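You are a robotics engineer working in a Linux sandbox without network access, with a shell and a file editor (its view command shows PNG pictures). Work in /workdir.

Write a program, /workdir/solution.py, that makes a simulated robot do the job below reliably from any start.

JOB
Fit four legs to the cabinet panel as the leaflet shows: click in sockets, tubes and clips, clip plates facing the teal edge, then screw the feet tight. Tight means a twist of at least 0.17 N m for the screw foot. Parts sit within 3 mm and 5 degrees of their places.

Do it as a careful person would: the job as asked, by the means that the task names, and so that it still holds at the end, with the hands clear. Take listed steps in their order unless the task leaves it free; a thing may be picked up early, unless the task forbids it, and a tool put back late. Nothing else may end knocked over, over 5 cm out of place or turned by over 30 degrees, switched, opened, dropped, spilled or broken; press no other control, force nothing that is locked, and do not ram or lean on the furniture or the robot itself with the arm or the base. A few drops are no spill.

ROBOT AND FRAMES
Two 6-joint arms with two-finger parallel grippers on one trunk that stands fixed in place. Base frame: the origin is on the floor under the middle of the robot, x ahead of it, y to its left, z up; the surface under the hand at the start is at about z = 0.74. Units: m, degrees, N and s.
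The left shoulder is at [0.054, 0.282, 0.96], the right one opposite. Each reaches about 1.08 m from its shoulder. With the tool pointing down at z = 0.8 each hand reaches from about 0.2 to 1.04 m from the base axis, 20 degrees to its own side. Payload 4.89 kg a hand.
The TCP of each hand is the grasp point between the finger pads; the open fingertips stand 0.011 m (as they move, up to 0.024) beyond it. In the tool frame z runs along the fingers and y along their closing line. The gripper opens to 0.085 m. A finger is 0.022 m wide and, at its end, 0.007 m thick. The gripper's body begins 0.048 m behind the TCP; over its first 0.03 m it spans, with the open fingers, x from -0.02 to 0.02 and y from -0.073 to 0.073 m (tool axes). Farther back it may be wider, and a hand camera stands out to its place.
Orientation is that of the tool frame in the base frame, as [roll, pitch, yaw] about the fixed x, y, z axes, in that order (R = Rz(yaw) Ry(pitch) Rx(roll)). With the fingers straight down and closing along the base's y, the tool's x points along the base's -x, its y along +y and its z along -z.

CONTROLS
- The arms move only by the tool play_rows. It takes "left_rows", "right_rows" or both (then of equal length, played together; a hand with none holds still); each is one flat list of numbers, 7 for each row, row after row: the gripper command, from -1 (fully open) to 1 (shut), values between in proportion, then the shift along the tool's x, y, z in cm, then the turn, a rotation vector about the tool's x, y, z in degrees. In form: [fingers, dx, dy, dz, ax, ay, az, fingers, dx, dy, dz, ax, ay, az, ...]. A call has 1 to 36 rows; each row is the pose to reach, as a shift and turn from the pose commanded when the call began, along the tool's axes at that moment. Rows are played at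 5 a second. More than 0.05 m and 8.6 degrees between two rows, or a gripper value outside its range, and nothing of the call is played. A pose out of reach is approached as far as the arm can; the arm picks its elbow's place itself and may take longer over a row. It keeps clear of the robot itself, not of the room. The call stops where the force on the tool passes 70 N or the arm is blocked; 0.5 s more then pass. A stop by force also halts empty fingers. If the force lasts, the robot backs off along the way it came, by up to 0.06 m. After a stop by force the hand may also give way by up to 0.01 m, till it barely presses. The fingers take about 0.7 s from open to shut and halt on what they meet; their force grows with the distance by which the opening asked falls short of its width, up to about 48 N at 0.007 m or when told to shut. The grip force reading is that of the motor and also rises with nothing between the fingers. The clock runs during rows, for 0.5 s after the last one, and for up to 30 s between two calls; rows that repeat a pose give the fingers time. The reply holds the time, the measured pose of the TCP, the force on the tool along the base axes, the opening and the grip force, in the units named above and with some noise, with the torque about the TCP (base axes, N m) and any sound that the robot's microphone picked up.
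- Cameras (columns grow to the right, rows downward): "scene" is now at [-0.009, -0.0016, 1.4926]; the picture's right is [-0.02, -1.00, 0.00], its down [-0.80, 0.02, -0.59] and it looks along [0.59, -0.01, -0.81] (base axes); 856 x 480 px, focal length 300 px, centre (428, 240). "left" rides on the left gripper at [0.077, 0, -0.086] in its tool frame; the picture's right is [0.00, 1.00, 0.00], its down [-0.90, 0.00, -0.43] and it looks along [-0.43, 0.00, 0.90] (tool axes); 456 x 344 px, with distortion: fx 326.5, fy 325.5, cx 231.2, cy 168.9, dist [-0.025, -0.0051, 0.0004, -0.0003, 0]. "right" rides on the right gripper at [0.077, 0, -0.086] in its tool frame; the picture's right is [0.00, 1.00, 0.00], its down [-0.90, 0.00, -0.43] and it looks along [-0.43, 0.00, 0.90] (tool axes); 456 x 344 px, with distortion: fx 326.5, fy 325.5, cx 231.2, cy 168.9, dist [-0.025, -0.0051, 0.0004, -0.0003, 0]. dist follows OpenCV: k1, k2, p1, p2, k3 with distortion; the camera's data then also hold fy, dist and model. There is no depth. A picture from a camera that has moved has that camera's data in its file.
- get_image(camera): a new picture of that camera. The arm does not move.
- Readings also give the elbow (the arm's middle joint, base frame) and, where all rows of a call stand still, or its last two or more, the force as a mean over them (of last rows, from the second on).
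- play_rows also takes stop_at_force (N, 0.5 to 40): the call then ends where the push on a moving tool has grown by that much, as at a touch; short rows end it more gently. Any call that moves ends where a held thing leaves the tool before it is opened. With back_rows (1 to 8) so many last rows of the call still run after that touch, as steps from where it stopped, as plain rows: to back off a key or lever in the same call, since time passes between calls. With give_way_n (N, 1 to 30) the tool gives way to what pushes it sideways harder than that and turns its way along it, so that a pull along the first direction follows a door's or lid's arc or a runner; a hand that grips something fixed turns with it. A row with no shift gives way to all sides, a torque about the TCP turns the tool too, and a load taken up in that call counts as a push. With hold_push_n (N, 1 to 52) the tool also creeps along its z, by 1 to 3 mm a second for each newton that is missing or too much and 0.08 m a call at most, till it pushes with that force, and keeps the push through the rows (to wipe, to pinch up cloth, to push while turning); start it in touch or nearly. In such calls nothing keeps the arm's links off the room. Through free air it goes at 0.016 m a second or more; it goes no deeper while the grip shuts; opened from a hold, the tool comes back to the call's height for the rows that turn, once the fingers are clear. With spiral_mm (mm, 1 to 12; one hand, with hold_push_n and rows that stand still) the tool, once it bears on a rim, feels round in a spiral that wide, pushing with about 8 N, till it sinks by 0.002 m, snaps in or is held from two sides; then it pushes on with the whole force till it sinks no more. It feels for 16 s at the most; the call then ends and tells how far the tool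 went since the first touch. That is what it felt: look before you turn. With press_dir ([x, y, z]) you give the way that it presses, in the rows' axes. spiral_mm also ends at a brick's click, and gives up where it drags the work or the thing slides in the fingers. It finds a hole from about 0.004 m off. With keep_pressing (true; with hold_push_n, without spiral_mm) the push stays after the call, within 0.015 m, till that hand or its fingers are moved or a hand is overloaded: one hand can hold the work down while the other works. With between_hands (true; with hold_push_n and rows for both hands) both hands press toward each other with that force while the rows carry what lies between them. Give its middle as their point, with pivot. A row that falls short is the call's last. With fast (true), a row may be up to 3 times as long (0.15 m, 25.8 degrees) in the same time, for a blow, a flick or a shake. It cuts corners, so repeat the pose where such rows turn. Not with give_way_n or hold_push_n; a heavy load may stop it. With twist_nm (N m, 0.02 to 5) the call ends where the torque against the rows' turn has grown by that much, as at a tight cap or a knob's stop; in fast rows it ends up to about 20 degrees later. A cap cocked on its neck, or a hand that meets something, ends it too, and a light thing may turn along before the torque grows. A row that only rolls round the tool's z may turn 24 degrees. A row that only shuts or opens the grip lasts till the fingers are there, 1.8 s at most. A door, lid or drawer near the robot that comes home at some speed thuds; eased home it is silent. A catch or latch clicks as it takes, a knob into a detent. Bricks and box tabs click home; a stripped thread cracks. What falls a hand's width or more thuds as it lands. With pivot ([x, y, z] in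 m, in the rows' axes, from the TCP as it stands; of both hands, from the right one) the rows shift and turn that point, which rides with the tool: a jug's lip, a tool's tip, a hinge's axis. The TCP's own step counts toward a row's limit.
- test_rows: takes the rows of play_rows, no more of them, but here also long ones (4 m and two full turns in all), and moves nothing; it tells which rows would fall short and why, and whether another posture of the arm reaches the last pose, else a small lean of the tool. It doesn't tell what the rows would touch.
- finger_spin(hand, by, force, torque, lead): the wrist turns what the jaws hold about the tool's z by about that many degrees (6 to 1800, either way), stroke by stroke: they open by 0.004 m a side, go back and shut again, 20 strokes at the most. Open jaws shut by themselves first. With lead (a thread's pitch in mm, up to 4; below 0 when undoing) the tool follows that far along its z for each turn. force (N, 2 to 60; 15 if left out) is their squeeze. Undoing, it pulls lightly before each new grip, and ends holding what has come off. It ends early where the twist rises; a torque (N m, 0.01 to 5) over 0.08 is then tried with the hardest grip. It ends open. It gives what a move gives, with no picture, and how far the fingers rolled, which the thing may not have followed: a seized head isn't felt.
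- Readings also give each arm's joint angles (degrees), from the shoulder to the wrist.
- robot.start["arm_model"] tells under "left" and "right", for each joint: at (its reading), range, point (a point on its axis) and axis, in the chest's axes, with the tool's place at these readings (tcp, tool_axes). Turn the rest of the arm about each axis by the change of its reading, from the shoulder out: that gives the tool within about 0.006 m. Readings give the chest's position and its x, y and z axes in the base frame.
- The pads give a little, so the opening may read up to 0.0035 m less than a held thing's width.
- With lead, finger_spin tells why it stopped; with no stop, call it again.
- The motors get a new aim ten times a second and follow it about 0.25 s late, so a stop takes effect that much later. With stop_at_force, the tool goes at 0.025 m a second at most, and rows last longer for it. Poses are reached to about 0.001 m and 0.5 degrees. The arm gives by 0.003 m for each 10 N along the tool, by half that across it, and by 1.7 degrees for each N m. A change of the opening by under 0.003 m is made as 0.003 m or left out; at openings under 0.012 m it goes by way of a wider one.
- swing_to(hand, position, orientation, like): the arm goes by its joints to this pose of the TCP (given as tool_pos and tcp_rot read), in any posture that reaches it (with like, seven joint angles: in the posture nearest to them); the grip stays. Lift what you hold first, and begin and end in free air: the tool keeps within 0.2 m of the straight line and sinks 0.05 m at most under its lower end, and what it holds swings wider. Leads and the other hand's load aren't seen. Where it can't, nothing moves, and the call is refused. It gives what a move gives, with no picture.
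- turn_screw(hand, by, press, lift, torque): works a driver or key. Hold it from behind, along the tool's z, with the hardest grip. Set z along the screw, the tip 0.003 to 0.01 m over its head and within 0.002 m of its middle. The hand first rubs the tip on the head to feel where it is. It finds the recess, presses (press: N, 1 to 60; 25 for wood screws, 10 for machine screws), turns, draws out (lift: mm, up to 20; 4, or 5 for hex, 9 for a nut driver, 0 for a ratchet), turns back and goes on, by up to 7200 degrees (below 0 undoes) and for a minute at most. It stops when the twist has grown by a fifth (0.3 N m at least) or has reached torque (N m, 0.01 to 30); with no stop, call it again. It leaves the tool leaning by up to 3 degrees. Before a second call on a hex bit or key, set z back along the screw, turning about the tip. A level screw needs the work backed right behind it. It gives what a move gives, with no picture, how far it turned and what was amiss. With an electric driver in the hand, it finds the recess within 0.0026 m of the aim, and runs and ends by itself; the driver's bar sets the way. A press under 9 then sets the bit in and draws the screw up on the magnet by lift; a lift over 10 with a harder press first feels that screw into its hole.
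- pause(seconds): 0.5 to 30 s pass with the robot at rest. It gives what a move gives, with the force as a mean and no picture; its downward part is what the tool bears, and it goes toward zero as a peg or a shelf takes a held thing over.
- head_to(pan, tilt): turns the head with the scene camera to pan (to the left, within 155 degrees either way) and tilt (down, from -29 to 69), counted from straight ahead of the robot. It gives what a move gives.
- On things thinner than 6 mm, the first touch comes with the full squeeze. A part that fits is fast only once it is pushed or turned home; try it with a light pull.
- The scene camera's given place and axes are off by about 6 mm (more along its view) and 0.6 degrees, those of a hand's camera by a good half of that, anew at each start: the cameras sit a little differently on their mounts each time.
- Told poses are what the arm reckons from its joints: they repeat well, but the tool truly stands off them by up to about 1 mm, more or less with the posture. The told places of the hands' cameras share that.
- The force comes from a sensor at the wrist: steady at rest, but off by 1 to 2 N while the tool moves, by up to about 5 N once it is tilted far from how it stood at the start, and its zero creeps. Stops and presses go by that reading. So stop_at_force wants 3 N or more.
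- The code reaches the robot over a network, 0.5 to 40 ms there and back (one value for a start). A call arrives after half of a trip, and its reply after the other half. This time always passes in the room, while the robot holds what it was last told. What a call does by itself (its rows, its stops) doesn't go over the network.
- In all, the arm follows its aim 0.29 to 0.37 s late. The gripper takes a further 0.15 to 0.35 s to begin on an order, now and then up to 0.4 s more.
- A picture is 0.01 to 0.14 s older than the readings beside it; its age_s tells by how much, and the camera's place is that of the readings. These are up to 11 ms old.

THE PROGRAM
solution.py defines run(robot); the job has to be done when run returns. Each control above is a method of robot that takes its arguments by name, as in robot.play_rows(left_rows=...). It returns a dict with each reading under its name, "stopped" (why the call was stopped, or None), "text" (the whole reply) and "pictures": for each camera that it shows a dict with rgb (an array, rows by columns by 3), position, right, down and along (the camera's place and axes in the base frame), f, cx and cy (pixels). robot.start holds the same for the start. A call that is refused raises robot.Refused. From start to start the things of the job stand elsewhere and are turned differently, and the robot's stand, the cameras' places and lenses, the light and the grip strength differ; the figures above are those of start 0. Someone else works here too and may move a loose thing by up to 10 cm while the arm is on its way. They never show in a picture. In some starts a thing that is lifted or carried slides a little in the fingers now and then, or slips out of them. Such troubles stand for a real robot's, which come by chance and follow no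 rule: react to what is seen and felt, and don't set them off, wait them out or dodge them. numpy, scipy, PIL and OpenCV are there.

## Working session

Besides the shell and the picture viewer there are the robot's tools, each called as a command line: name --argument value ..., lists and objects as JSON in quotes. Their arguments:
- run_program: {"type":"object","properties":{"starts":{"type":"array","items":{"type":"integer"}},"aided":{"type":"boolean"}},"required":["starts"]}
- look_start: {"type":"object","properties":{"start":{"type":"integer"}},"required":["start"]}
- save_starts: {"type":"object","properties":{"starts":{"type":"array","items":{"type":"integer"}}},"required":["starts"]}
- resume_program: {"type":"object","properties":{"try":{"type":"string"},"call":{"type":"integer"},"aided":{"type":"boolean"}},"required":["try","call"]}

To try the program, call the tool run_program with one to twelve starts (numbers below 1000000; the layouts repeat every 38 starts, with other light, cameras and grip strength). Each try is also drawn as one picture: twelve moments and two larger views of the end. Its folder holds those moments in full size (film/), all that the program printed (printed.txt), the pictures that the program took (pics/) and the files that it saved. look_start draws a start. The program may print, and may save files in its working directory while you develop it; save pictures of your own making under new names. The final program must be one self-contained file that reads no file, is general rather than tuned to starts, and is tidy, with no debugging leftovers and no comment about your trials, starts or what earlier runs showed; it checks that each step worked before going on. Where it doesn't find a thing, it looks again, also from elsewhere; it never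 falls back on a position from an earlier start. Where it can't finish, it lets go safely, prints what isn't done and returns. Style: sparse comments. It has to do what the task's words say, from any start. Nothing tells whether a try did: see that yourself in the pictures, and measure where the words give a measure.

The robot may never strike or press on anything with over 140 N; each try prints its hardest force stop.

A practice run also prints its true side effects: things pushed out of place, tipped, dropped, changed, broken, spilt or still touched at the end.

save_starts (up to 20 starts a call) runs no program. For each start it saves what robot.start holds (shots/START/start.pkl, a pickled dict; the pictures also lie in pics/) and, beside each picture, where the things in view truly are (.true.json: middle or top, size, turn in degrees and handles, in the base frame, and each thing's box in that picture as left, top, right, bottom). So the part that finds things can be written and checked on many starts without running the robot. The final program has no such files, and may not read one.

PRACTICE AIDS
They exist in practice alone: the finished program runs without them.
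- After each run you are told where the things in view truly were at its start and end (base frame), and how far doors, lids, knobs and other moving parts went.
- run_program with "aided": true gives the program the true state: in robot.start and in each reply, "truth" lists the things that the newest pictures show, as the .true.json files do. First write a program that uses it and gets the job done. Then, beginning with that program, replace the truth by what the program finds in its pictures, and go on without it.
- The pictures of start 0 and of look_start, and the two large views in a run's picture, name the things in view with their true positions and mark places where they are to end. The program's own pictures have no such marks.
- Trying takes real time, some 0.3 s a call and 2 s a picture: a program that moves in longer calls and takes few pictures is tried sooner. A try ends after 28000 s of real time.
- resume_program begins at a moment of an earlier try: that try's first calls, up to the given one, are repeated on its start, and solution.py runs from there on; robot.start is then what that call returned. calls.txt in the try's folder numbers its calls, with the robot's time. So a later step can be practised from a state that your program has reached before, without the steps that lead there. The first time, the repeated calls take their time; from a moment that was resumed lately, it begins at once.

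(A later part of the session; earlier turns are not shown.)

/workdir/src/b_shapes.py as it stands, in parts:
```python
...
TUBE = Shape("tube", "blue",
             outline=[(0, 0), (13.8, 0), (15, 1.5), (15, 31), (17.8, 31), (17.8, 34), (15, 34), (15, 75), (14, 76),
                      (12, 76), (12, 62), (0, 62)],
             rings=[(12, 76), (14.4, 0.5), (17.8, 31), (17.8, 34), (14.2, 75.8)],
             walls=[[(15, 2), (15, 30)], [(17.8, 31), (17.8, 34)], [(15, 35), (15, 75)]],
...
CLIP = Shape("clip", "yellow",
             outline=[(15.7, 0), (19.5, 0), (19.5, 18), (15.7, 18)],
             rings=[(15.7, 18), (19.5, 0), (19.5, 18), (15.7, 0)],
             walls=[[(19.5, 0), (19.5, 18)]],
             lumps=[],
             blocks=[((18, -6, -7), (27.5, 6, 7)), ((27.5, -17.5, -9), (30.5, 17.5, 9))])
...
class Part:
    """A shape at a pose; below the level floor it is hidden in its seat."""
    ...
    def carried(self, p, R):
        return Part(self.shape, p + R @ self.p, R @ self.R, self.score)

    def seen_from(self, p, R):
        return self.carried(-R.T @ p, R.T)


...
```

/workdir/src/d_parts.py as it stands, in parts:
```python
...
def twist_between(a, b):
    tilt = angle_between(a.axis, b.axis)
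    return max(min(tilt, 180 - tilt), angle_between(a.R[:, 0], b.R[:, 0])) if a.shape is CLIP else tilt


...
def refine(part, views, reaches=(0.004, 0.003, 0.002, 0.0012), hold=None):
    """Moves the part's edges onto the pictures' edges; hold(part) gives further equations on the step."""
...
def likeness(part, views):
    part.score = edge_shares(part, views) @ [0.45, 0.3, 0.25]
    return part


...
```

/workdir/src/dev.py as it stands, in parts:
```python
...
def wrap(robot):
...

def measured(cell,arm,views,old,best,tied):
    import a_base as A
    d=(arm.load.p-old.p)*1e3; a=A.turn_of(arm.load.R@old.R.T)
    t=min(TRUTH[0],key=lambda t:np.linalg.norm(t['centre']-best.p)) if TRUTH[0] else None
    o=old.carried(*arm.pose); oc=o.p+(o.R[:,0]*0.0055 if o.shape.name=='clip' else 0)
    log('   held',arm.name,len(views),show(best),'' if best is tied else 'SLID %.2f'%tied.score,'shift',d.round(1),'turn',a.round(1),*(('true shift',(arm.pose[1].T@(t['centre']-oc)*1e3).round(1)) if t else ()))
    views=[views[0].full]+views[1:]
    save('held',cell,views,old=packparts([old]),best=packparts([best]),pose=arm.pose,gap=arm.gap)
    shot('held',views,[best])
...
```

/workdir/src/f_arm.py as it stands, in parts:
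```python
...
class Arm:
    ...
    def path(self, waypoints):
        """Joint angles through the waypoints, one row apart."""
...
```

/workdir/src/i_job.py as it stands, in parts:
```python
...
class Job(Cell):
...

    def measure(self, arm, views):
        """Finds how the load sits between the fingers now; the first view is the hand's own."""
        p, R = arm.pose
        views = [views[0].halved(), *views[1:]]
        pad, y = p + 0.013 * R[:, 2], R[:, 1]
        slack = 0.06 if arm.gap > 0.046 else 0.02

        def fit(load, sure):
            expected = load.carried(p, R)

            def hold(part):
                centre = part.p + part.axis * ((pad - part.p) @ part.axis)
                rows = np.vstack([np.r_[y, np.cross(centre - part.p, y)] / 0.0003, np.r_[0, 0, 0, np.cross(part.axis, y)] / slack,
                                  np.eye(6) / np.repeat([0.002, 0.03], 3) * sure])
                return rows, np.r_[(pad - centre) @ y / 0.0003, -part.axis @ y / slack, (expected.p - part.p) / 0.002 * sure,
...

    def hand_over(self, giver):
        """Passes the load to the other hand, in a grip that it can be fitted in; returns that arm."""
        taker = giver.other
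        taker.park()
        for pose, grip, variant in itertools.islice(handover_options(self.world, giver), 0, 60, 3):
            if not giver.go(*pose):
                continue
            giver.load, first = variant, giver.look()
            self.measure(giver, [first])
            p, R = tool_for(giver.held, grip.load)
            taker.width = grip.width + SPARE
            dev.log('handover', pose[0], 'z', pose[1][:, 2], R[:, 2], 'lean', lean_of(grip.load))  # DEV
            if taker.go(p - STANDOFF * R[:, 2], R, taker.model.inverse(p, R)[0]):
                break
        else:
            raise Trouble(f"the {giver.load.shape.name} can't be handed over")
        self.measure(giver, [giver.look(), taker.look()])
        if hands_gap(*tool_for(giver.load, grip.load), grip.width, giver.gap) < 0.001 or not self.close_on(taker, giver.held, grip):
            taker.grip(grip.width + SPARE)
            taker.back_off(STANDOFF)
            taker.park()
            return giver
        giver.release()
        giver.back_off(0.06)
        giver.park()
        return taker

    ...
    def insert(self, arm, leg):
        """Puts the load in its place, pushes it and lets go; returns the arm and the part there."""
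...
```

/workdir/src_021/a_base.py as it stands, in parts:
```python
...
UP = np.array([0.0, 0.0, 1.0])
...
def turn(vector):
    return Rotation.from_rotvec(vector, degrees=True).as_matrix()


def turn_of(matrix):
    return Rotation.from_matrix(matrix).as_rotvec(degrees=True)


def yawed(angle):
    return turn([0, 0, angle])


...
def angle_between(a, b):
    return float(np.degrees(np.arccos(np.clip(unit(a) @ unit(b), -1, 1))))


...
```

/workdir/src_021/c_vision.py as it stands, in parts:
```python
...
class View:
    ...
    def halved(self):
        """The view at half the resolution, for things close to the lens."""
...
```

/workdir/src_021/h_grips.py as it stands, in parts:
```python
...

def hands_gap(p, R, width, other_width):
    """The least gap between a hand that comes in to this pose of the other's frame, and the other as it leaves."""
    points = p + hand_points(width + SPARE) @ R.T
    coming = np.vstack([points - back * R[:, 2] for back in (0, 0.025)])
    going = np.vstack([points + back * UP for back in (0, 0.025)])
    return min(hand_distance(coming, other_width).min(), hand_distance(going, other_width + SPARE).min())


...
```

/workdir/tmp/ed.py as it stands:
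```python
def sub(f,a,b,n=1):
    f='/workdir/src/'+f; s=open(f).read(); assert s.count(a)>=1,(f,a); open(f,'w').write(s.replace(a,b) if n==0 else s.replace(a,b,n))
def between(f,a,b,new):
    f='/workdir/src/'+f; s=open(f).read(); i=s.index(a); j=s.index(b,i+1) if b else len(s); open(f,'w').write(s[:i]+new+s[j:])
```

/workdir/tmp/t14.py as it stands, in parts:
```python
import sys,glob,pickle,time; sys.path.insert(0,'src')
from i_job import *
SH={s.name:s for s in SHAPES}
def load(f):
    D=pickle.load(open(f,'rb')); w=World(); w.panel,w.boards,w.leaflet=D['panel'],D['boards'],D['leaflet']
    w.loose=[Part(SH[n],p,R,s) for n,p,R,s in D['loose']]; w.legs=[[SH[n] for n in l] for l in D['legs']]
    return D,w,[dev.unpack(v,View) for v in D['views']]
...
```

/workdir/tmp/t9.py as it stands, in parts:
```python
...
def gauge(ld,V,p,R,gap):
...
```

View /workdir/tmp/m2.png

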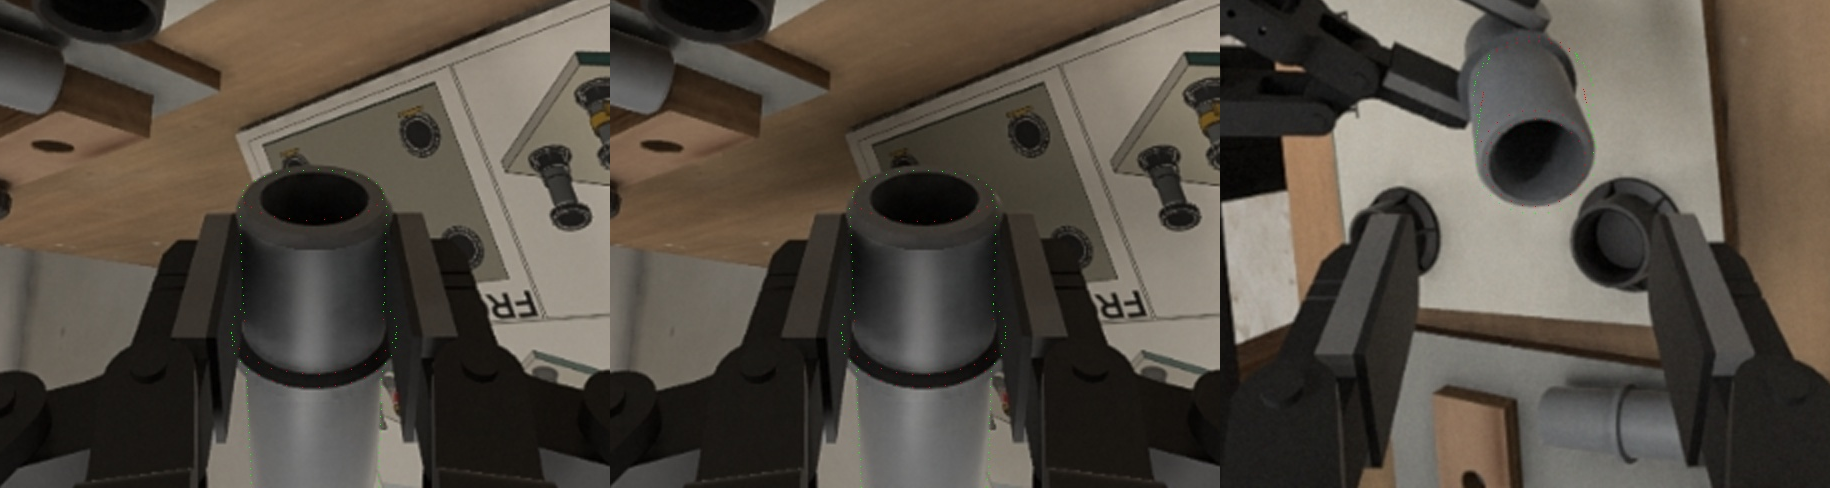

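```bash
cd /workdir; python - <<'E'
import sys; sys.path.insert(0,'tmp')
from ed import *
sub('b_shapes.py','''             outline=[(0, 0), (13.8, 0), (15, 1.5), (15, 31), (17.8, 31), (17.8, 34), (15, 34), (15, 75), (14, 76),
                      (12, 76), (12, 62), (0, 62)],
             rings=[(12, 76), (14.4, 0.5), (17.8, 31), (17.8, 34), (14.2, 75.8)],''','''             outline=[(0, 14), (10.5, 14), (10.5, 0), (13.8, 0), (15, 1.5), (15, 31), (17.8, 31), (17.8, 34), (15, 34),
                      (15, 75), (14, 76), (12, 76), (12, 62), (0, 62)],
             rings=[(12, 76), (10.5, 0), (14.4, 0.5), (17.8, 31), (17.8, 34), (14.2, 75.8)],''')
between('i_job.py','    def measure(self','    def hand_over(','''    def measure(self, arm, views):
        """Finds how the load sits between the fingers now; the first view is the hand's own."""
        views, old = [views[0].halved(), *views[1:]], arm.load
        arm.load = gauge(arm.load, arm.gap, arm.pose, views)
        dev.measured(self, arm, views, old)  # DEV

''')
sub('h_grips.py','''def hands_gap(''','''def gauge(load, gap, pose, views):
    """How a load sits between the fingers by the views; it may have slid or turned there."""
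    (p, R), pivot = pose, 0.013 * UP
    pad, y, slack = p + R @ pivot, R[:, 1], 0.06 if gap > 0.046 else 0.02

    def fit(guess, sure):
        expected = guess.carried(p, R)

        def hold(part):
            centre = part.p + part.axis * ((pad - part.p) @ part.axis)
            rows = np.vstack([np.r_[y, np.cross(centre - part.p, y)] / 0.0003, np.r_[0, 0, 0, np.cross(part.axis, y)] / slack,
                              np.eye(6) / np.repeat([0.002, 0.03], 3) * sure])
            return rows, np.r_[(pad - centre) @ y / 0.0003, -part.axis @ y / slack, (expected.p - part.p) / 0.002 * sure,
                               np.radians(turn_of(expected.R @ part.R.T)) / 0.03 * sure]

        return likeness(refine(expected, views, (0.003, 0.002, 0.001, 0.0007), hold), views).seen_from(p, R)

    def merit(part):
        moved = np.linalg.norm((pivot - part.p) @ part.R - (pivot - tied.p) @ tied.R)
        return part.score - 3 * moved - 0.001 * twist_between(part, tied) - 0.05 * (part is not tied)

    tied = fit(load, 1)
    guesses = [load.carried(pivot + [x, 0, z] - turn([0, a, 0]) @ pivot, turn([0, a, 0]))
               for a in (0, 7, -7, 15, -15, 26, -26, 40, -40)
               for x, z in ((0, 0), (0, -0.004), (0, 0.006), (0, 0.012), (0.006, 0), (-0.006, 0), (0.012, 0), (-0.012, 0))]
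    best = max([tied] + [fit(guess, 0.2) for guess in guesses], key=merit)
    if load.shape is CLIP:
        spun = [fit(Part(CLIP, best.p, best.R @ yawed(a)), 1) for a in np.arange(-14, 15, 2)]
        best = max(spun, key=lambda part: part.score - 0.002 * twist_between(part, best))
    return best


def hands_gap(''')
sub('dev.py','''def measured(cell,arm,views,old,best,tied):
    import a_base as A
''','''def measured(cell,arm,views,old):
    import a_base as A
    best=arm.held
''')
sub('dev.py',"'' if best is tied else 'SLID %.2f'%tied.score","'SLID' if np.linalg.norm(d)>2.2 or np.linalg.norm(a)>2 else ''")
E
cat > tmp/t15.py <<'E'
from t14 import *
rng=np.random.default_rng(0)
for f in sorted(glob.glob(sys.argv[1])):
    D,w,V=load(f)
    n,p,R,_=D['old'][0]
    if n!=sys.argv[2]: continue
    old=Part(SH[n],p,R); V=[V[0].halved()]+V[1:]; P=D['pose']
    t=min(D['truth'],key=lambda t:np.linalg.norm(t['centre']-D['best'][0][1]))
    hd=lambda R:wrap(np.degrees(np.arctan2(R[1,0],R[0,0]))+90)
    t0=time.time(); b=gauge(old,D['gap'],P,V).carried(*P); dt=time.time()-t0
    if n=='clip':
        print(f[5:],'true',t['yaw'],t['tilt'],'new %.1f tilt %.1f sc %.2f'%(hd(b.R),angle_between(b.axis,UP),b.score),[round(hd(gauge(Part(CLIP,p,R@yawed(a)),D['gap'],P,V).carried(*P).R),1) for a in (-7,-3,5)],'%.1fs'%dt)
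    else: print(f[5:],len(V),'tilt true',t['tilt'],'old %.0f new %.1f'%(angle_between(D['best'][0][2][:,2],UP),angle_between(b.axis,UP)),'sc %.2f/%.2f'%(D['best'][0][3],b.score),'err',((b.p-t['centre'])*1e3).round(1),'%.1fs'%dt)
E
cd tmp; sed -i "s#sys.path.insert(0,'src')#sys.path.insert(0,'/workdir/src')#" t14.py t13.py; cd ..; (PYTHONPATH=tmp python tmp/t15.py 'runs/02[12]*/held_*.pkl' clip > tmp/o1 2>&1 &  PYTHONPATH=tmp python tmp/t15.py 'runs/022_start[01]*/held_*.pkl' tube > tmp/o2 2>&1; wait); cat tmp/o1 tmp/o2 | sed 's/np.float64//g'
```

```text
Traceback (most recent call last):
  File "/workdir/tmp/t15.py", line 1, in <module>
    from t14 import *
  File "/workdir/tmp/t14.py", line 2, in <module>
    from i_job import *
  File "/workdir/src/i_job.py", line 1, in <module>
    from h_grips import *  # DEV
    ^^^^^^^^^^^^^^^^^^^^^
  File "/workdir/src/h_grips.py", line 1, in <module>
    from g_cell import *  # DEV
    ^^^^^^^^^^^^^^^^^^^^
  File "/workdir/src/g_cell.py", line 1, in <module>
    from f_arm import *  # DEV
    ^^^^^^^^^^^^^^^^^^^
  File "/workdir/src/f_arm.py", line 1, in <module>
    from e_world import *  # DEV
    ^^^^^^^^^^^^^^^^^^^^^
  File "/workdir/src/e_world.py", line 1, in <module>
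    from d_parts import *  # DEV
    ^^^^^^^^^^^^^^^^^^^^^
  File "/workdir/src/d_parts.py", line 1, in <module>
    from c_vision import *  # DEV
    ^^^^^^^^^^^^^^^^^^^^^^
  File "/workdir/src/c_vision.py", line 1, in <module>
    from b_shapes import *  # DEV
    ^^^^^^^^^^^^^^^^^^^^^^
  File "/workdir/src/b_shapes.py", line 1, in <module>
    from a_base import *  # DEV
    ^^^^^^^^^^^^^^^^^^^^
  File "/workdir/src/a_base.py", line 5, in <module>
    import cv2
ModuleNotFoundError: No module named 'cv2'
Traceback (most recent call last):
  File "/workdir/tmp/t15.py", line 1, in <module>
    from t14 import *
  File "/workdir/tmp/t14.py", line 2, in <module>
    from i_job import *
  File "/workdir/src/i_job.py", line 1, in <module>
    from h_grips import *  # DEV
    ^^^^^^^^^^^^^^^^^^^^^
  File "/workdir/src/h_grips.py", line 1, in <module>
    from g_cell import *  # DEV
    ^^^^^^^^^^^^^^^^^^^^
  File "/workdir/src/g_cell.py", line 1, in <module>
    from f_arm import *  # DEV
    ^^^^^^^^^^^^^^^^^^^
  File "/workdir/src/f_arm.py", line 1, in <module>
    from e_world import *  # DEV
    ^^^^^^^^^^^^^^^^^^^^^
  File "/workdir/src/e_world.py", line 1, in <module>
    from d_parts import *  # DEV
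    ^^^^^^^^^^^^^^^^^^^^^
  File "/workdir/src/d_parts.py", line 1, in <module>
    from c_vision import *  # DEV
    ^^^^^^^^^^^^^^^^^^^^^^
  File "/workdir/src/c_vision.py", line 1, in <module>
    from b_shapes import *  # DEV
    ^^^^^^^^^^^^^^^^^^^^^^
  File "/workdir/src/b_shapes.py", line 1, in <module>
    from a_base import *  # DEV
    ^^^^^^^^^^^^^^^^^^^^
  File "/workdir/src/a_base.py", line 5, in <module>
    import cv2
ModuleNotFoundError: No module named 'cv2'
```

```bash
cd /workdir && ls && wc -l src/*.py && ls runs | tail -20
```

```text
__pycache__
data
exp_lib.py
lib0.py
pics
runs
shots
solution.py
src
src_021
start0
tmp
   113 src/a_base.py
   143 src/a_old.py
   182 src/b_shapes.py
   240 src/c_vision.py
   262 src/d_parts.py
    83 src/dev.py
    78 src/e_world.py
   215 src/f_arm.py
   231 src/g_cell.py
   190 src/h_grips.py
   368 src/i_job.py
  2105 total
018_start0
018_start6
019_start0
019_start6
020_start13
020_start6
021_start0
021_start6
022_start0
022_start13
022_start20
022_start6
```

```bash
cd /workdir && cat src/a_base.py src/b_shapes.py
```

```text
import copy
import functools
import itertools

import cv2
import numpy as np
from numpy.lib.stride_tricks import sliding_window_view
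from scipy import ndimage
from scipy.optimize import least_squares
from scipy.spatial.transform import Rotation

UP = np.array([0.0, 0.0, 1.0])
DOWN = np.diag([-1.0, 1.0, -1.0])
OPEN = 0.085
TABLE = 0.74
BEHIND, AHEAD, ASIDE = -0.16, 1.0, 1.0
PANEL_TOP = TABLE + 0.018
HOLES = np.array([[-0.105, -0.0725, 0], [0.105, -0.0725, 0], [0.105, 0.0725, 0], [-0.105, 0.0725, 0]])


class Trouble(Exception):
    pass


def unit(v):
    v = np.asarray(v, float)
    return v / np.maximum(np.linalg.norm(v, axis=-1, keepdims=True), 1e-12)


def turn(vector):
    return Rotation.from_rotvec(vector, degrees=True).as_matrix()


def turn_of(matrix):
    return Rotation.from_matrix(matrix).as_rotvec(degrees=True)


def yawed(angle):
    return turn([0, 0, angle])


def heading(angle):
    return np.array([np.cos(np.radians(angle)), np.sin(np.radians(angle)), 0.0])


def wrap(angle):
    return (angle + 180.0) % 360.0 - 180.0


def angle_between(a, b):
    return float(np.degrees(np.arccos(np.clip(unit(a) @ unit(b), -1, 1))))


def across(axis):
    u = unit(np.cross(axis, UP if abs(axis[2]) < 0.9 else [0.0, 1.0, 0.0]))
    return u, np.cross(axis, u)


def tip_reach(opening):
    """How far the fingertips stand beyond the TCP."""
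    return min(0.024, np.sqrt(0.05715 ** 2 - (opening / 2 - 0.005) ** 2) - 0.032)


class Kinematics:
    """Closed-form model of one arm in its elbow-up posture; angles in degrees."""

    def __init__(self, model, chest):
        point, axis = np.array(model["point"]) + chest, np.array(model["axis"])
        self.base, self.sign = point[0], np.sign(axis[0, 2])
        flat = point - np.outer((point - self.base) @ axis[1], axis[1])
        self.upper = np.linalg.norm(flat[3] - flat[1])
        self.fore = np.linalg.norm(flat[4] - flat[3])
        self.offset = (point[5] - self.base) @ axis[1]
        self.wrist = abs((point[6] - point[5]) @ axis[5])
        self.tool = abs((np.array(model["tcp"]) + chest - point[5]) @ axis[6])
        self.limits = np.delete(np.array(model["range"]), 2, axis=0)
        self.limits[4] = 12.0, 168.0

    def inverse(self, p, R):
        """Joint angles for poses, and the least margin to a joint's limit or to the elbow going too far back."""
        p, R = np.reshape(p, (-1, 3)), np.reshape(R, (-1, 3, 3))
        z = R[:, :, 2]
        w = p - self.tool * z - self.base
        far = np.maximum(np.hypot(w[:, 0], w[:, 1]), abs(self.offset) + 1e-6)
        pan = np.arctan2(w[:, 1], w[:, 0]) - np.arcsin(self.offset / far)
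        out = np.stack([np.cos(pan), np.sin(pan), 0 * pan], 1)
        side = np.cross(UP, out)
        a = unit(np.cross(z, side))
        r, h = ((w - self.wrist * a) * out).sum(1), (w - self.wrist * a)[:, 2]
        cos = (r * r + h * h - self.upper ** 2 - self.fore ** 2) / (2 * self.upper * self.fore)
        elbow = np.arccos(np.clip(cos, -1, 1))
        lift = np.arctan2(r, h) - np.arctan2(self.fore * np.sin(elbow), self.upper + self.fore * np.cos(elbow))
        pitch = np.arctan2(-a[:, 2], (a * out).sum(1))
        swing = np.arccos(np.clip(self.sign * (z * side).sum(1), -1, 1))
        roll = np.arctan2((np.cross(-a, R[:, :, 0]) * z).sum(1), (-a * R[:, :, 0]).sum(1))
        q = np.degrees(np.stack([self.sign * pan, lift, elbow, lift + elbow - pitch, swing, self.sign * roll], 1))
        rear = self.base[0] + self.upper * np.sin(lift) * out[:, 0] + np.minimum(1.4 * self.offset * side[:, 0], 0)
        return q, np.c_[q - self.limits[:, 0], self.limits[:, 1] - q, 200 * (rear - BEHIND)].min(1)

    def forward(self, q):
        """Tool poses and the joints' places (shoulder, elbow, wrists) for joint angles."""
        pan, lift, elbow, bend, swing, roll = np.radians(np.reshape(q, (-1, 6))).T[:, :, None]
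        out = np.hstack([np.cos(pan), self.sign * np.sin(pan), 0 * pan])
        side = np.cross(UP, out)
        ray = lambda t: np.sin(t) * out + np.cos(t) * UP
        knee = self.base + self.upper * ray(lift)
        first = knee + self.fore * ray(lift + elbow)
        second = first + self.offset * side
        a = ray(lift + elbow - bend + np.pi / 2)
        third = second + self.wrist * a
        z = self.sign * np.cos(swing) * side + np.sin(swing) * np.cross(side, a)
        x = -np.cos(roll) * a - self.sign * np.sin(roll) * np.cross(z, a)
        return third + self.tool * z, np.stack([x, np.cross(z, x), z], 2), np.stack([knee, first, second, third], 1)
from a_base import *  # DEV

INNER, OUTLINE, MARK = range(3)


def box_distance(points, half):
    d = np.abs(points) - half
    return np.linalg.norm(np.maximum(d, 0), axis=-1) + np.minimum(d.max(-1), 0)


def corners(low, high):
    return np.array([[x, y, z] for x in (low[0], high[0]) for y in (low[1], high[1]) for z in (low[2], high[2])])


def grid(xs, ys, zs):
    return np.stack(np.meshgrid(xs, ys, zs, indexing="ij"), -1).reshape(-1, 3)


def circle(radius, height, count):
    a = np.arange(count) * 2 * np.pi / count
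    return np.stack([radius * np.cos(a), radius * np.sin(a), np.full(count, float(height))], 1)


class Shape:
    """A part turned about its z (up when fitted), in mm from its lower end; the first ring is its telltale mark."""

    def __init__(self, name, tone, outline, rings, walls, lumps, blocks=()):
        self.name, self.tone, self.top = name, tone, self
        outline = np.array(outline, float)
        self.half, self.radius = outline[:, 1].max() / 2000, outline[:, 0].max() / 1000
        place = lambda rows: [np.reshape(row, (-1, 2)) / 1000 - [0, self.half] for row in rows]
        self.walls = place(walls)
        self.blocks = [(np.array(low) / 1000, np.array(high) / 1000) for low, high in blocks]
        solid = np.zeros((400, 800), np.uint8)
        for sign in (1, -1):
            cv2.fillPoly(solid, [np.round(outline * [4 * sign, 4] + [400, 40]).astype(np.int32)], 1)
        field = ndimage.distance_transform_edt(1 - solid) - ndimage.distance_transform_edt(solid)
        self.field = (field[:, 400:] / 4000).astype(np.float32)
        points, tangents = [], []
        for r, z in place([rings])[0]:
            points.append(circle(r, z, int(r * 2000)))
            tangents.append(unit(np.cross(UP, points[-1])))
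        self.marked = len(points[0])
        self.lumps = [np.vstack([circle(r, z, 20) for r, z in lump]) for lump in place(lumps)]
        if outline[:, 0].min() > 0:
            rims = np.stack([circle(r, z, 12) for r, z in place([outline])[0]], 1)
            self.lumps = [np.vstack([rims[k - 1], rims[k]]) for k in range(12)]
        for low, high in self.blocks:
            self.lumps.append(corners(low, high))
            for a, b in itertools.combinations(self.lumps[-1], 2):
                if np.count_nonzero(a != b) == 1:
                    n = int(np.linalg.norm(b - a) / 0.003) + 1
                    points.append(a + (np.arange(n)[:, None] + 0.5) / n * (b - a))
                    tangents.append(np.tile(unit(b - a), (n, 1)))
        self.points, self.tangents = np.vstack(points), np.vstack(tangents)
        self.hull = np.vstack(self.lumps)
        self.cuts = np.cumsum([len(lump) for lump in self.lumps])[:-1]
        self.size = np.linalg.norm(self.hull, axis=1).max()

    def distance(self, points):
        col = np.hypot(points[..., 0], points[..., 1]) * 4000
        row = (points[..., 2] + self.half) * 4000 + 40
        c, r = np.minimum(col, 399), np.clip(row, 0, 399)
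        d = self.field[(r + 0.5).astype(int), (c + 0.5).astype(int)] + np.hypot(col - c, row - r) / 4000
        for low, high in self.blocks:
            d = np.minimum(d, box_distance(points - (low + high) / 2, (high - low) / 2))
        return d

    def edges(self, eye, stride=1):
        """Edge points seen from eye, their sideways directions, and their kinds."""
        points, tangents = [self.points], [self.tangents]
        far, bearing = max(np.hypot(eye[0], eye[1]), 1e-6), np.arctan2(eye[1], eye[0])
        for (r0, z0), (r1, z1) in self.walls:
            cos = (r0 + (r1 - r0) * (eye[2] - z0) / (z1 - z0)) / far
            n = int((z1 - z0) / 0.002) + 1
            for a in bearing + np.arccos(cos) * np.array([1, -1]) if abs(cos) < 0.97 else ():
                low, high = (np.array([r * np.cos(a), r * np.sin(a), z]) for r, z in ((r0, z0), (r1, z1)))
                points.append(low + (np.arange(n)[:, None] + 0.5) / n * (high - low))
                tangents.append(np.tile(unit(high - low), (n, 1)))
        points, tangents = np.vstack(points)[::stride], np.vstack(tangents)[::stride]
        ray = unit(eye - points)
        side = np.cross(ray, tangents)
        steps = np.geomspace(0.0012, 2 * self.size, 22)[:, None, None]
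        seen = (self.distance(points + steps * ray).min(0) > -0.0005) & (np.linalg.norm(side, axis=1) > 0.3)
        points, ray, side = points[seen], ray[seen], unit(side[seen])
        steps = np.r_[-steps[::2], np.zeros((1, 1, 1)), steps[::2]]
        free = [self.distance(points + s * 0.0012 * side + steps * ray).min(0) > 0 for s in (1, -1)]
        kind = np.where(free[0] != free[1], OUTLINE, np.where(np.flatnonzero(seen) * stride < self.marked, MARK, INNER))
        inward = np.where(kind == MARK, (side * points)[:, :2].sum(1) < 0, free[1])
        return points, np.where(inward[:, None], -side, side), kind


SOCKET = Shape("socket", "dark",
               outline=[(0, 0), (5.8, 0), (7, 1.5), (7, 11.8), (28, 11.8), (28, 15.7), (20.6, 15.7), (19.8, 38),
                        (17.5, 38), (15.2, 35.5), (15.2, 18), (0, 18)],
               rings=[(17.5, 38), (5.8, 0.4), (28, 11.8), (28, 15.7), (20.7, 15.8), (19.8, 38), (15.2, 35.5), (15.1, 18)],
               walls=[[(7, 1.5), (7, 11.8)], [(28, 11.8), (28, 15.7)], [(20.1, 30), (19.8, 38)]],
               lumps=[[(7, 0), (7, 12)], [(28, 12), (28, 15.5)], [(23, 15.5), (19.8, 38)]])
TUBE = Shape("tube", "blue",
             outline=[(0, 14), (10.5, 14), (10.5, 0), (13.8, 0), (15, 1.5), (15, 31), (17.8, 31), (17.8, 34), (15, 34),
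                      (15, 75), (14, 76), (12, 76), (12, 62), (0, 62)],
             rings=[(12, 76), (10.5, 0), (14.4, 0.5), (17.8, 31), (17.8, 34), (14.2, 75.8)],
             walls=[[(15, 2), (15, 30)], [(17.8, 31), (17.8, 34)], [(15, 35), (15, 75)]],
             lumps=[[(15, 0), (15, 76)], [(18, 31), (18, 34)]])
FOOT = Shape("foot", "dark",
             outline=[(0, 0), (7.7, 0), (9.3, 1.5), (9.3, 22.5), (15.3, 22.5), (15.3, 27.5), (22, 27.5), (25.5, 30.2),
                      (25.5, 40.5), (23.7, 42), (20, 42), (18, 40.5), (0, 40.5)],
             rings=[(19.3, 40.8), (7.7, 0.3), (15.3, 22.5), (25.5, 30.2), (25.5, 40.5), (23.7, 42)],
             walls=[[(9.3, 1.5), (9.3, 22.5)], [(15.3, 22.5), (15.3, 26.5)], [(25.5, 30.2), (25.5, 40.5)]],
             lumps=[[(9, 0), (9, 23)], [(15, 23), (15, 28)], [(22, 27.5), (25.5, 30.2)], [(25.5, 30.2), (25.5, 42)]])
CLIP = Shape("clip", "yellow",
             outline=[(15.7, 0), (19.5, 0), (19.5, 18), (15.7, 18)],
             rings=[(15.7, 18), (19.5, 0), (19.5, 18), (15.7, 0)],
             walls=[[(19.5, 0), (19.5, 18)]],
             lumps=[],
             blocks=[((18, -6, -7), (27.5, 6, 7)), ((27.5, -17.5, -9), (30.5, 17.5, 9))])
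SHAPES = SOCKET, TUBE, CLIP, FOOT


class Part:
    """A shape at a pose; below the level floor it is hidden in its seat."""

    def __init__(self, shape, p, R, score=0.0, floor=-np.inf):
        self.shape, self.p, self.R, self.score, self.floor = shape, np.array(p, float), R, score, floor

    @property
    def axis(self):
        return self.R[:, 2]

    def placed(self, points):
        return self.p + points @ self.R.T

    def distance(self, points):
        return self.shape.distance((points - self.p) @ self.R)

    def carried(self, p, R):
        return Part(self.shape, p + R @ self.p, R @ self.R, self.score)

    def seen_from(self, p, R):
        return self.carried(-R.T @ p, R.T)


def frame_of(axis):
    return np.stack([*across(unit(axis)), unit(axis)], 1)


def hand_lumps(opening):
    """Convex pieces of the fingers and their links, in the tool's frame."""
    h, t = opening / 2, tip_reach(opening)
    link = [(h + 0.001, t - 0.040), (h + 0.014, t - 0.040), (h + 0.032, t - 0.048), (0.069, -0.076), (0.069, -0.09),
            (0.007, -0.08)]
    lumps = [corners(*box) for box in hand_boxes(opening)[:2]]
    lumps.append(np.array([[x, y, z] for x in (-0.0195, 0.0195) for y, z in link]))
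    return lumps + [lump * [1, -1, 1] for lump in lumps]


def hand_boxes(opening):
    """Boxes round one finger, the body and the camera; the other half of the hand mirrors them in y."""
    h, t = opening / 2, tip_reach(opening)
    return np.array([[(-0.011, h, t - 0.038), (0.011, h + 0.0075, t)],
                     [(-0.008, h + 0.007, t - 0.042), (0.008, h + 0.0135, t - 0.006)],
                     [(-0.0195, h, t - 0.055), (0.0195, min(h + 0.034, 0.073), t - 0.040)],
                     [(-0.0195, 0, t - 0.075), (0.0195, min(h + 0.047, 0.073), t - 0.055)],
                     [(-0.0195, 0, -0.098), (0.0195, 0.072, t - 0.075)],
                     [(-0.055, 0, -0.12), (0.0375, 0.022, -0.08)],
                     [(0.0375, 0, -0.125), (0.099, 0.017, -0.079)]])


@functools.lru_cache(64)
def hand_points(opening):
    points = []
    for k, (low, high) in enumerate(hand_boxes(opening)):
        counts = np.ceil((high - low) / (0.008 if k < 2 else 0.018)).astype(int) + 1
        inside = grid(*map(np.linspace, low, high, counts))
        points.append(inside[(np.isclose(inside, high) | np.isclose(inside, low) & (low != 0)).any(1)])
    points = np.vstack(points)
    return np.vstack([points, points * [1, -1, 1]])


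def hand_distance(points, opening):
    points = np.where([False, True, False], np.abs(points), points)
    return np.min([box_distance(points - (low + high) / 2, (high - low) / 2) for low, high in hand_boxes(opening)], 0)
```

```bash
cd /workdir && cat src/i_job.py
```

```text
from h_grips import *  # DEV

PITCH = 0.003
TIGHT = 0.26
# How far a part's lower end sinks below the mouth before it counts as entered, and the openings on and beside its rim.
ENTERED = {SOCKET: 0.0035, TUBE: 0.009, CLIP: 0.012, FOOT: 0.007}
PRESSING = {SOCKET: (0.03, 0.054), TUBE: (0.02, 0.044), CLIP: (0.033, 0.053)}


class Job(Cell):
    """Fetches the parts and fits them."""

    def __init__(self, robot):
        super().__init__(robot)
        self.misses, self.doubts = [], []

    def fit(self, shape, leg):
        """Fits a part to a leg; whatever step fails, it goes on from what it then sees."""
        world, self.snapped, pressings = self.world, False, 0
        for _ in range(14):
            try:
                arm, seat = self.find_astray(shape, leg) or self.insert(self.bring(shape, leg), leg)
                self.astray = seat.p
                home = self.screw(arm, seat) if shape is FOOT else self.snapped or self.press(arm, seat)
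                arm.back_off(0.06)
                pressings += 1
                if not home and pressings < 3:
                    raise Trouble(f"the {shape.name} doesn't go home")
                if not home and not self.shown(self.overview(arm, 2), leg, shape):
                    raise Trouble(f"the {shape.name} isn't seen in its place")
                break
            except Missing:
                raise
            except Trouble as trouble:
                dev.log('TROUBLE', trouble)  # DEV
                reason = trouble
                self.let_go()
        else:
            raise reason
        self.astray = None
        world.legs[leg].append(shape)
        seen = self.shown(self.overview(arm, 2 if shape is CLIP else 1), leg, shape)
        if not home:
            self.doubts.append(f"the {shape.name} of leg {leg + 1} may not be home")
        if shape is CLIP and seen and twist_between(seen, world.seated(CLIP, leg)) > 4:
            self.doubts.append(f"the clip of leg {leg + 1} may not face the teal edge")

    def find_astray(self, shape, leg):
        """Looks for a part that got away; if it rests in its place, returns an arm for it and the part there."""
        at, self.astray = self.astray, None
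        if at is None:
            return None
        self.last_seen, hole = at, self.world.hole(leg)
        if np.linalg.norm((at - hole)[:2]) < 0.08:
            arm = self.arms_for(hole)[0]
            seat = self.shown(self.overview(arm, 2), leg, shape)
            if seat:
                return arm, seat
        self.inspect(np.array([*at[:2], TABLE + 0.02]), 0.34, 0.22)
        return None

    def bring(self, shape, leg):
        """Picks up a part of that shape; returns the arm that holds it in a grip fit for the leg."""
        world = self.world
        stock = [part for part in world.loose if part.shape is shape] or self.search(shape)
        in_the_way = lambda part: np.linalg.norm((part.p - world.panel[0])[:2]) < 0.19
        part = min(stock, key=lambda part: self.tries_at(part) + (part.score < SURE) + (part.axis[2] < 0.9) / 2 - 2 * in_the_way(part))
        views = self.inspect(part.p)
        found = [other for other in world.loose if other.shape is shape and np.linalg.norm(other.p - part.p) < 0.04]
        self.misses.append((part.p, None))
        if not views:
            world.loose = [other for other in world.loose if other is not part]
        if not views or not found:
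            self.astray = part.p
            raise Trouble(f"the {shape.name} isn't seen where it lay")
        arm = self.pick(min(found, key=lambda other: np.linalg.norm(other.p - part.p)), views)
        for _ in range(3):
            if fit_options(world, arm, leg):
                break
            arm = self.hand_over(arm)
        return arm

    def tries_at(self, part, R=None):
        near = [tried for p, tried in self.misses if np.linalg.norm(p - part.p) < 0.02]
        return sum(tried is None if R is None else tried is not None and np.linalg.norm(turn_of(tried.T @ R)) < 25 for tried in near)

    def pick(self, part, views):
        world = self.world
        options = pick_options(world, self.arms, part)[:300]
        options.sort(key=lambda way: way[0] + 1.5 * self.tries_at(part, tool_for(way[4], way[2].load)[1]))
        for cost, arm, grip, opening, part_turned in options[:25]:
            p, R = tool_for(part_turned, grip.load)
            arm.other.park()
            arm.width = opening
            if arm.go(p - STANDOFF * R[:, 2], R, arm.model.inverse([p, p + 0.06 * UP], [R, R])[0]):
                break
        else:
            dev.log('NO PICK', len(options))  # DEV
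            raise Trouble(f"the {part.shape.name} can't be reached")
        dev.log('pick', arm.name, dev.show(part), 'cost', cost, 'lean', lean_of(grip.load), 'w', opening, 'tilt', angle_between(R[:, 2], -UP))  # DEV
        view = arm.look()
        fresh = settle(part_turned, views + [view], world.ground)
        there = rate(refine(fresh, [view], (0.002,)), [view])
        dev.log('   fresh', dev.show(fresh), 'there', there.score)  # DEV
        if there.score < -0.1 or np.linalg.norm(fresh.p - part.p) > 0.006 or twist_between(fresh, part_turned) > 15:
            dev.shot('moved', [view], [fresh])  # DEV
            raise Trouble(f"the {part.shape.name} isn't where it lay")
        self.misses.append((part.p, R))
        if not self.close_on(arm, fresh, grip):
            arm.grip(opening)
            arm.back_off(STANDOFF)
            raise Trouble(f"the fingers don't get hold of the {part.shape.name}")
        world.loose.remove(part)
        arm.shift(0.02 * UP, step=0.007)
        arm.shift(0.06 * UP)
        return arm

    def close_on(self, arm, part, grip):
        """Goes in from the standoff and shuts the fingers; tells whether they hold the part as planned."""
        p, R = tool_for(part, grip.load)
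        arm.line(p - 0.045 * R[:, 2], R)
        if arm.line(p, R, step=0.005, stop_at_force=8) and np.linalg.norm(arm.pose[0] - p) > 0.004:
            dev.log('   BLOCKED', arm.pose[0] - p)  # DEV
            return False
        arm.grip(0)
        arm.gap = float(arm.reading("opening"))
        dev.log('   gap', arm.gap, arm.reading('ft_force'))  # DEV
        if not -0.004 < arm.gap - grip.width < 0.003:
            return False
        arm.load = part.seen_from(*arm.pose)
        arm.load.p[1] = grip.load.p[1]
        return True

    def measure(self, arm, views):
        """Finds how the load sits between the fingers now; the first view is the hand's own."""
        views, old = [views[0].halved(), *views[1:]], arm.load
        arm.load = gauge(arm.load, arm.gap, arm.pose, views)
        dev.measured(self, arm, views, old)  # DEV

    def hand_over(self, giver):
        """Passes the load to the other hand, in a grip that it can be fitted in; returns that arm."""
        taker = giver.other
        taker.park()
        for pose, grip, variant in itertools.islice(handover_options(self.world, giver), 0, 60, 3):
            if not giver.go(*pose):
                continue
            giver.load, first = variant, giver.look()
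            self.measure(giver, [first])
            p, R = tool_for(giver.held, grip.load)
            taker.width = grip.width + SPARE
            dev.log('handover', pose[0], 'z', pose[1][:, 2], R[:, 2], 'lean', lean_of(grip.load))  # DEV
            if taker.go(p - STANDOFF * R[:, 2], R, taker.model.inverse(p, R)[0]):
                break
        else:
            raise Trouble(f"the {giver.load.shape.name} can't be handed over")
        self.measure(giver, [giver.look(), taker.look()])
        if hands_gap(*tool_for(giver.load, grip.load), grip.width, giver.gap) < 0.001 or not self.close_on(taker, giver.held, grip):
            taker.grip(grip.width + SPARE)
            taker.back_off(STANDOFF)
            taker.park()
            return giver
        giver.release()
        giver.back_off(0.06)
        giver.park()
        return taker

    def aim_at(self, arm, leg):
        """Hovers by the leg and looks; returns the load as it will sit there."""
        world, shape = self.world, arm.load.shape
        arm.other.park()
        for _ in range(3):
            for seat in fit_options(world, arm, leg)[:12]:
                p, R = tool_for(seat, arm.load)
                if arm.go(*hover_pose(seat, arm.load), arm.model.inverse(p, R)[0]):
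                    break
            else:
                break
            view = arm.look()
            self.measure(arm, [view])
            view.cover([arm.held.placed(shape.hull)], 4)
            seen = self.sight([view], leg)
            dev.log('aim', arm.name, leg, None if seen is None else (seen - world.hole(leg))[:2] * 1e3)  # DEV
            if seen is None or np.linalg.norm(seen - world.hole(leg)) > 0.005:
                self.overview(arm)
            elif np.linalg.norm(turn_of(tool_for(seat, arm.load)[1].T @ R)) < 12:
                seat.p[:2] = seen[:2]
                return seat
        raise Trouble(f"the {shape.name} can't be brought to its place")

    def enter(self, arm, seat):
        """Lowers the load into its seat, feeling for it if need be; tells whether it went in."""
        shape = seat.shape
        p, R = tool_for(seat, arm.load)
        mouth = p + (MOUTH[shape] - seat.p[2] + shape.half) * UP
        entered = lambda: self.snapped or arm.pose[0][2] < mouth[2] - ENTERED[shape]
        arm.line(mouth + 0.02 * UP, R)
        arm.line(mouth + 0.005 * UP, R, step=0.008)
        arm.line(p, R, step=0.003, stop_at_force=4)
        dev.log('   touch', (arm.pose[0] - mouth) * 1e3, arm.reading('ft_force'))  # DEV
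        if not entered():
            arm.push(15 if shape is SOCKET else 8)
            dev.log('   nudge', (arm.pose[0] - mouth) * 1e3, arm.reading('ft_force'))  # DEV
        if not entered():
            arm.push(15 if shape is SOCKET else 10, spiral_mm=4)
            dev.log('   SPIRAL', (arm.pose[0] - mouth) * 1e3, arm.reading('ft_force'))  # DEV
        if entered():
            return True
        arm.line(np.array([*arm.aim[0][:2], mouth[2] + 0.03]), step=0.01)
        return False

    def insert(self, arm, leg):
        """Puts the load in its place, pushes it and lets go; returns the arm and the part there."""
        shape = arm.load.shape
        for _ in range(3):
            seat = self.aim_at(arm, leg)
            if self.enter(arm, seat):
                break
        else:
            raise Trouble(f"the {shape.name} doesn't go in")
        for force in (6,) if shape is FOOT else (24, 38) if lean_of(arm.load) < 8 and shape is not CLIP else (20,):
            if not self.snapped:
                arm.push(force, 12)
                dev.log('   push', force, (arm.held.p - seat.p) * 1e3, arm.reading('ft_force'), self.snapped)  # DEV
        seat.p[:2] = arm.held.p[:2]
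        arm.release()
        return arm, seat

    def stand_over(self, arm, at, width):
        """Brings the hand, pointing down and this far open, to a place on a leg."""
        p, R = arm.aim
        far = np.linalg.norm(p - at) > 0.07 or np.linalg.norm((p - at)[:2]) > 0.03
        if far or angle_between(R[:, 2], -UP) > 8:
            if not far:
                arm.back_off(0.05)
            arm.width = width
            for extra in (0, 30, -30, 60, -60, 90, -90, 135, -135, 180):
                down = yawed(np.degrees(np.arctan2(-R[1, 0], -R[0, 0])) + extra) @ DOWN
                if arm.go(at + 0.05 * UP, down, arm.model.inverse(at - 0.02 * UP, down)[0]):
                    break
            else:
                raise Trouble(f"the {arm.name} hand can't get over the leg")
        R = turn(np.degrees(np.cross(arm.aim[1][:, 2], -UP))) @ arm.aim[1]
        arm.width = width
        if arm.line(at, R, step=0.005, stop_at_force=12):
            raise Trouble(f"the {arm.name} hand met something over the leg")

    def press(self, arm, seat):
        """Pushes a part home with the fingertips on its rim; tells whether it clicked."""
        width, spread = PRESSING[seat.shape]
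        rim = seat.p + (seat.shape.half + tip_reach(width)) * UP
        self.stand_over(arm, rim + 0.016 * UP, spread)
        arm.grip(width)
        arm.line(rim - 0.006 * UP, step=0.003, stop_at_force=4)
        dev.log('   rim', (arm.pose[0] - rim) * 1e3, arm.reading('ft_force'), arm.reading('opening'))  # DEV
        for force in (30, 42, 52, 52):
            if not self.snapped and arm.pose[0][2] > rim[2] - 0.005:
                arm.push(force, 12)
                dev.log('   press', force, (arm.pose[0] - rim) * 1e3, arm.reading('ft_force'), self.snapped)  # DEV
        arm.shift(0.008 * UP)
        arm.grip(spread)
        return self.snapped

    def screw(self, arm, seat):
        """Turns a foot in stroke by stroke and tightens it; tells whether it is felt to be down."""
        home, sign = seat.p + 0.028 * UP, arm.model.sign
        self.stand_over(arm, home + 0.009 * UP, 0.066)
        for sweep in (165, 120, 80, 45):
            circuit = np.c_[np.tile(arm.joints[:5], (25, 1)), np.linspace(-sweep, sweep, 25)]
            points, radii = arm.body(circuit, 0.066)
            if (self.world.leaflet_distance(points) - radii).min() > 0.005:
                break
        gone, twist, stalls = 0.0, 0.0, 0
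        while twist < TIGHT - 0.04:
            if gone > 2200 or stalls > 2:
                raise Trouble("the foot doesn't get tight")
            arm.roll(-sweep - arm.joints[5] * sign)
            idle = arm.reading("wrist_torque")[2]
            arm.grip(0)
            if abs(arm.reading("opening") - 0.051) > 0.004:
                raise Trouble("the foot isn't between the fingers")
            before = arm.joints[5]
            stopped = twist > 0.07 or arm.roll(2 * sweep, PITCH * (gone < 1300), 10, twist_nm=0.1)
            twist = arm.reading("wrist_torque")[2] - idle
            dev.log('   stroke', abs(arm.joints[5] - before), idle, arm.reading('wrist_torque'), arm.reading('ft_force'), (arm.pose[0] - home) * 1e3)  # DEV
            if stopped:
                twist = self.tighten(arm, idle)
            gone, stalls = gone + max(abs(arm.joints[5] - before), 60), stalls + (twist > 0.07)
            arm.grip(0.066)
        top = seat.p + (FOOT.half + tip_reach(0.036)) * UP
        arm.line(top + 0.012 * UP, step=0.01)
        arm.grip(0.036)
        arm.line(top - 0.004 * UP, step=0.002, stop_at_force=4)
        dev.log('   proud', (arm.pose[0] - top) * 1e3)  # DEV
        return abs(arm.pose[0][2] - top[2]) < 0.003

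    def tighten(self, arm, idle):
        """Turns on in small steps as long as the twist grows, up to what is needed; returns the twist."""
        twists = [arm.reading("wrist_torque")[2] - idle]
        while twists[-1] < TIGHT and arm.joints[5] * arm.model.sign < 170 and (len(twists) < 6 or twists[-1] > twists[-5] + 0.03):
            arm.roll(3)
            twists.append(arm.reading("wrist_torque")[2] - idle)
        dev.log('     twists', np.round(twists, 2))  # DEV
        return twists[-1]

    def put_down(self, arm):
        """Sets the load down on a free spot."""
        world = self.world
        spots = world.panel[0] * [1, 1, 0] + grid(np.arange(-0.16, 0.2, 0.02), arm.side * np.arange(0.2, 0.5, 0.02), [0])
        spots[:, 2] = world.height(spots)
        rings = spots[:, None] + np.vstack([circle(0.02, 0, 6), circle(0.05, 0, 12)])
        level = np.ptp(world.height(rings), axis=1) < 0.001
        room = np.minimum(world.distance(spots + 0.07 * UP), world.distance(spots + 0.035 * UP) + 0.035) + 0.05 * level
        room -= 0.1 * np.maximum(0.42 - spots[:, 0], 0)
        for k, yaw in itertools.product(np.argsort(-room)[:40:4], (0, 90, -90)):
            R = yawed(yaw) @ DOWN
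            drop = -(arm.load.placed(arm.load.shape.hull) @ R[2]).min()
            p = spots[k] + max(drop, 0.024) * UP
            if arm.go(p + 0.06 * UP, R, arm.model.inverse(p, R)[0]):
                arm.line(p - 0.003 * UP, step=0.004, stop_at_force=4)
                break
        world.loose.append(arm.held)
        arm.release()
        arm.back_off(0.07)

    def let_go(self):
        for arm in self.arms:
            try:
                if arm.pose[0][2] < TABLE + 0.16:
                    if not arm.load:
                        arm.grip(max(arm.width, float(arm.reading("opening")) + 0.008))
                    arm.shift(0.05 * UP, step=0.01, stop_at_force=15)
                if arm.load:
                    arm.other.park()
                    self.put_down(arm)
            except Trouble as trouble:
                dev.log('TROUBLE in let_go', trouble)  # DEV
                continue


def run(robot):
    dev.wrap(robot)  # DEV
    if dev.RESUME[0]: return work(*dev.restore(robot))  # DEV
    job = Job(robot)
    steps = [(shape, leg) for shape in SHAPES for leg in range(2 if shape is CLIP else 4)]
    return work(job, steps)  # DEV
def work(job, steps):  # DEV
    robot = job.robot  # DEV
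    try:
        if dev.RESUME[0]: job.explore = lambda: None  # DEV
        job.explore()
        if dev.RESUME[0]: del job.explore  # DEV
        while steps:
            dev.log('STEP', steps[0][0].name, steps[0][1]); dev.checkpoint(job, steps)  # DEV
            job.fit(*steps[0])
            steps.pop(0)
    except (Trouble, robot.Refused) as trouble:
        print(f"Stopped: {trouble}.")
        print("Not done:", ", ".join(f"{shape.name} of leg {leg + 1}" for shape, leg in steps))
        job.let_go()
    for arm in job.arms:
        try:
            arm.park()
        except Trouble as trouble:
            print(trouble)
    for doubt in job.doubts:
        print(f"Not confirmed: {doubt}.")
    if not steps and not job.doubts:
        print("All four legs are fitted and their feet are tight.")
```

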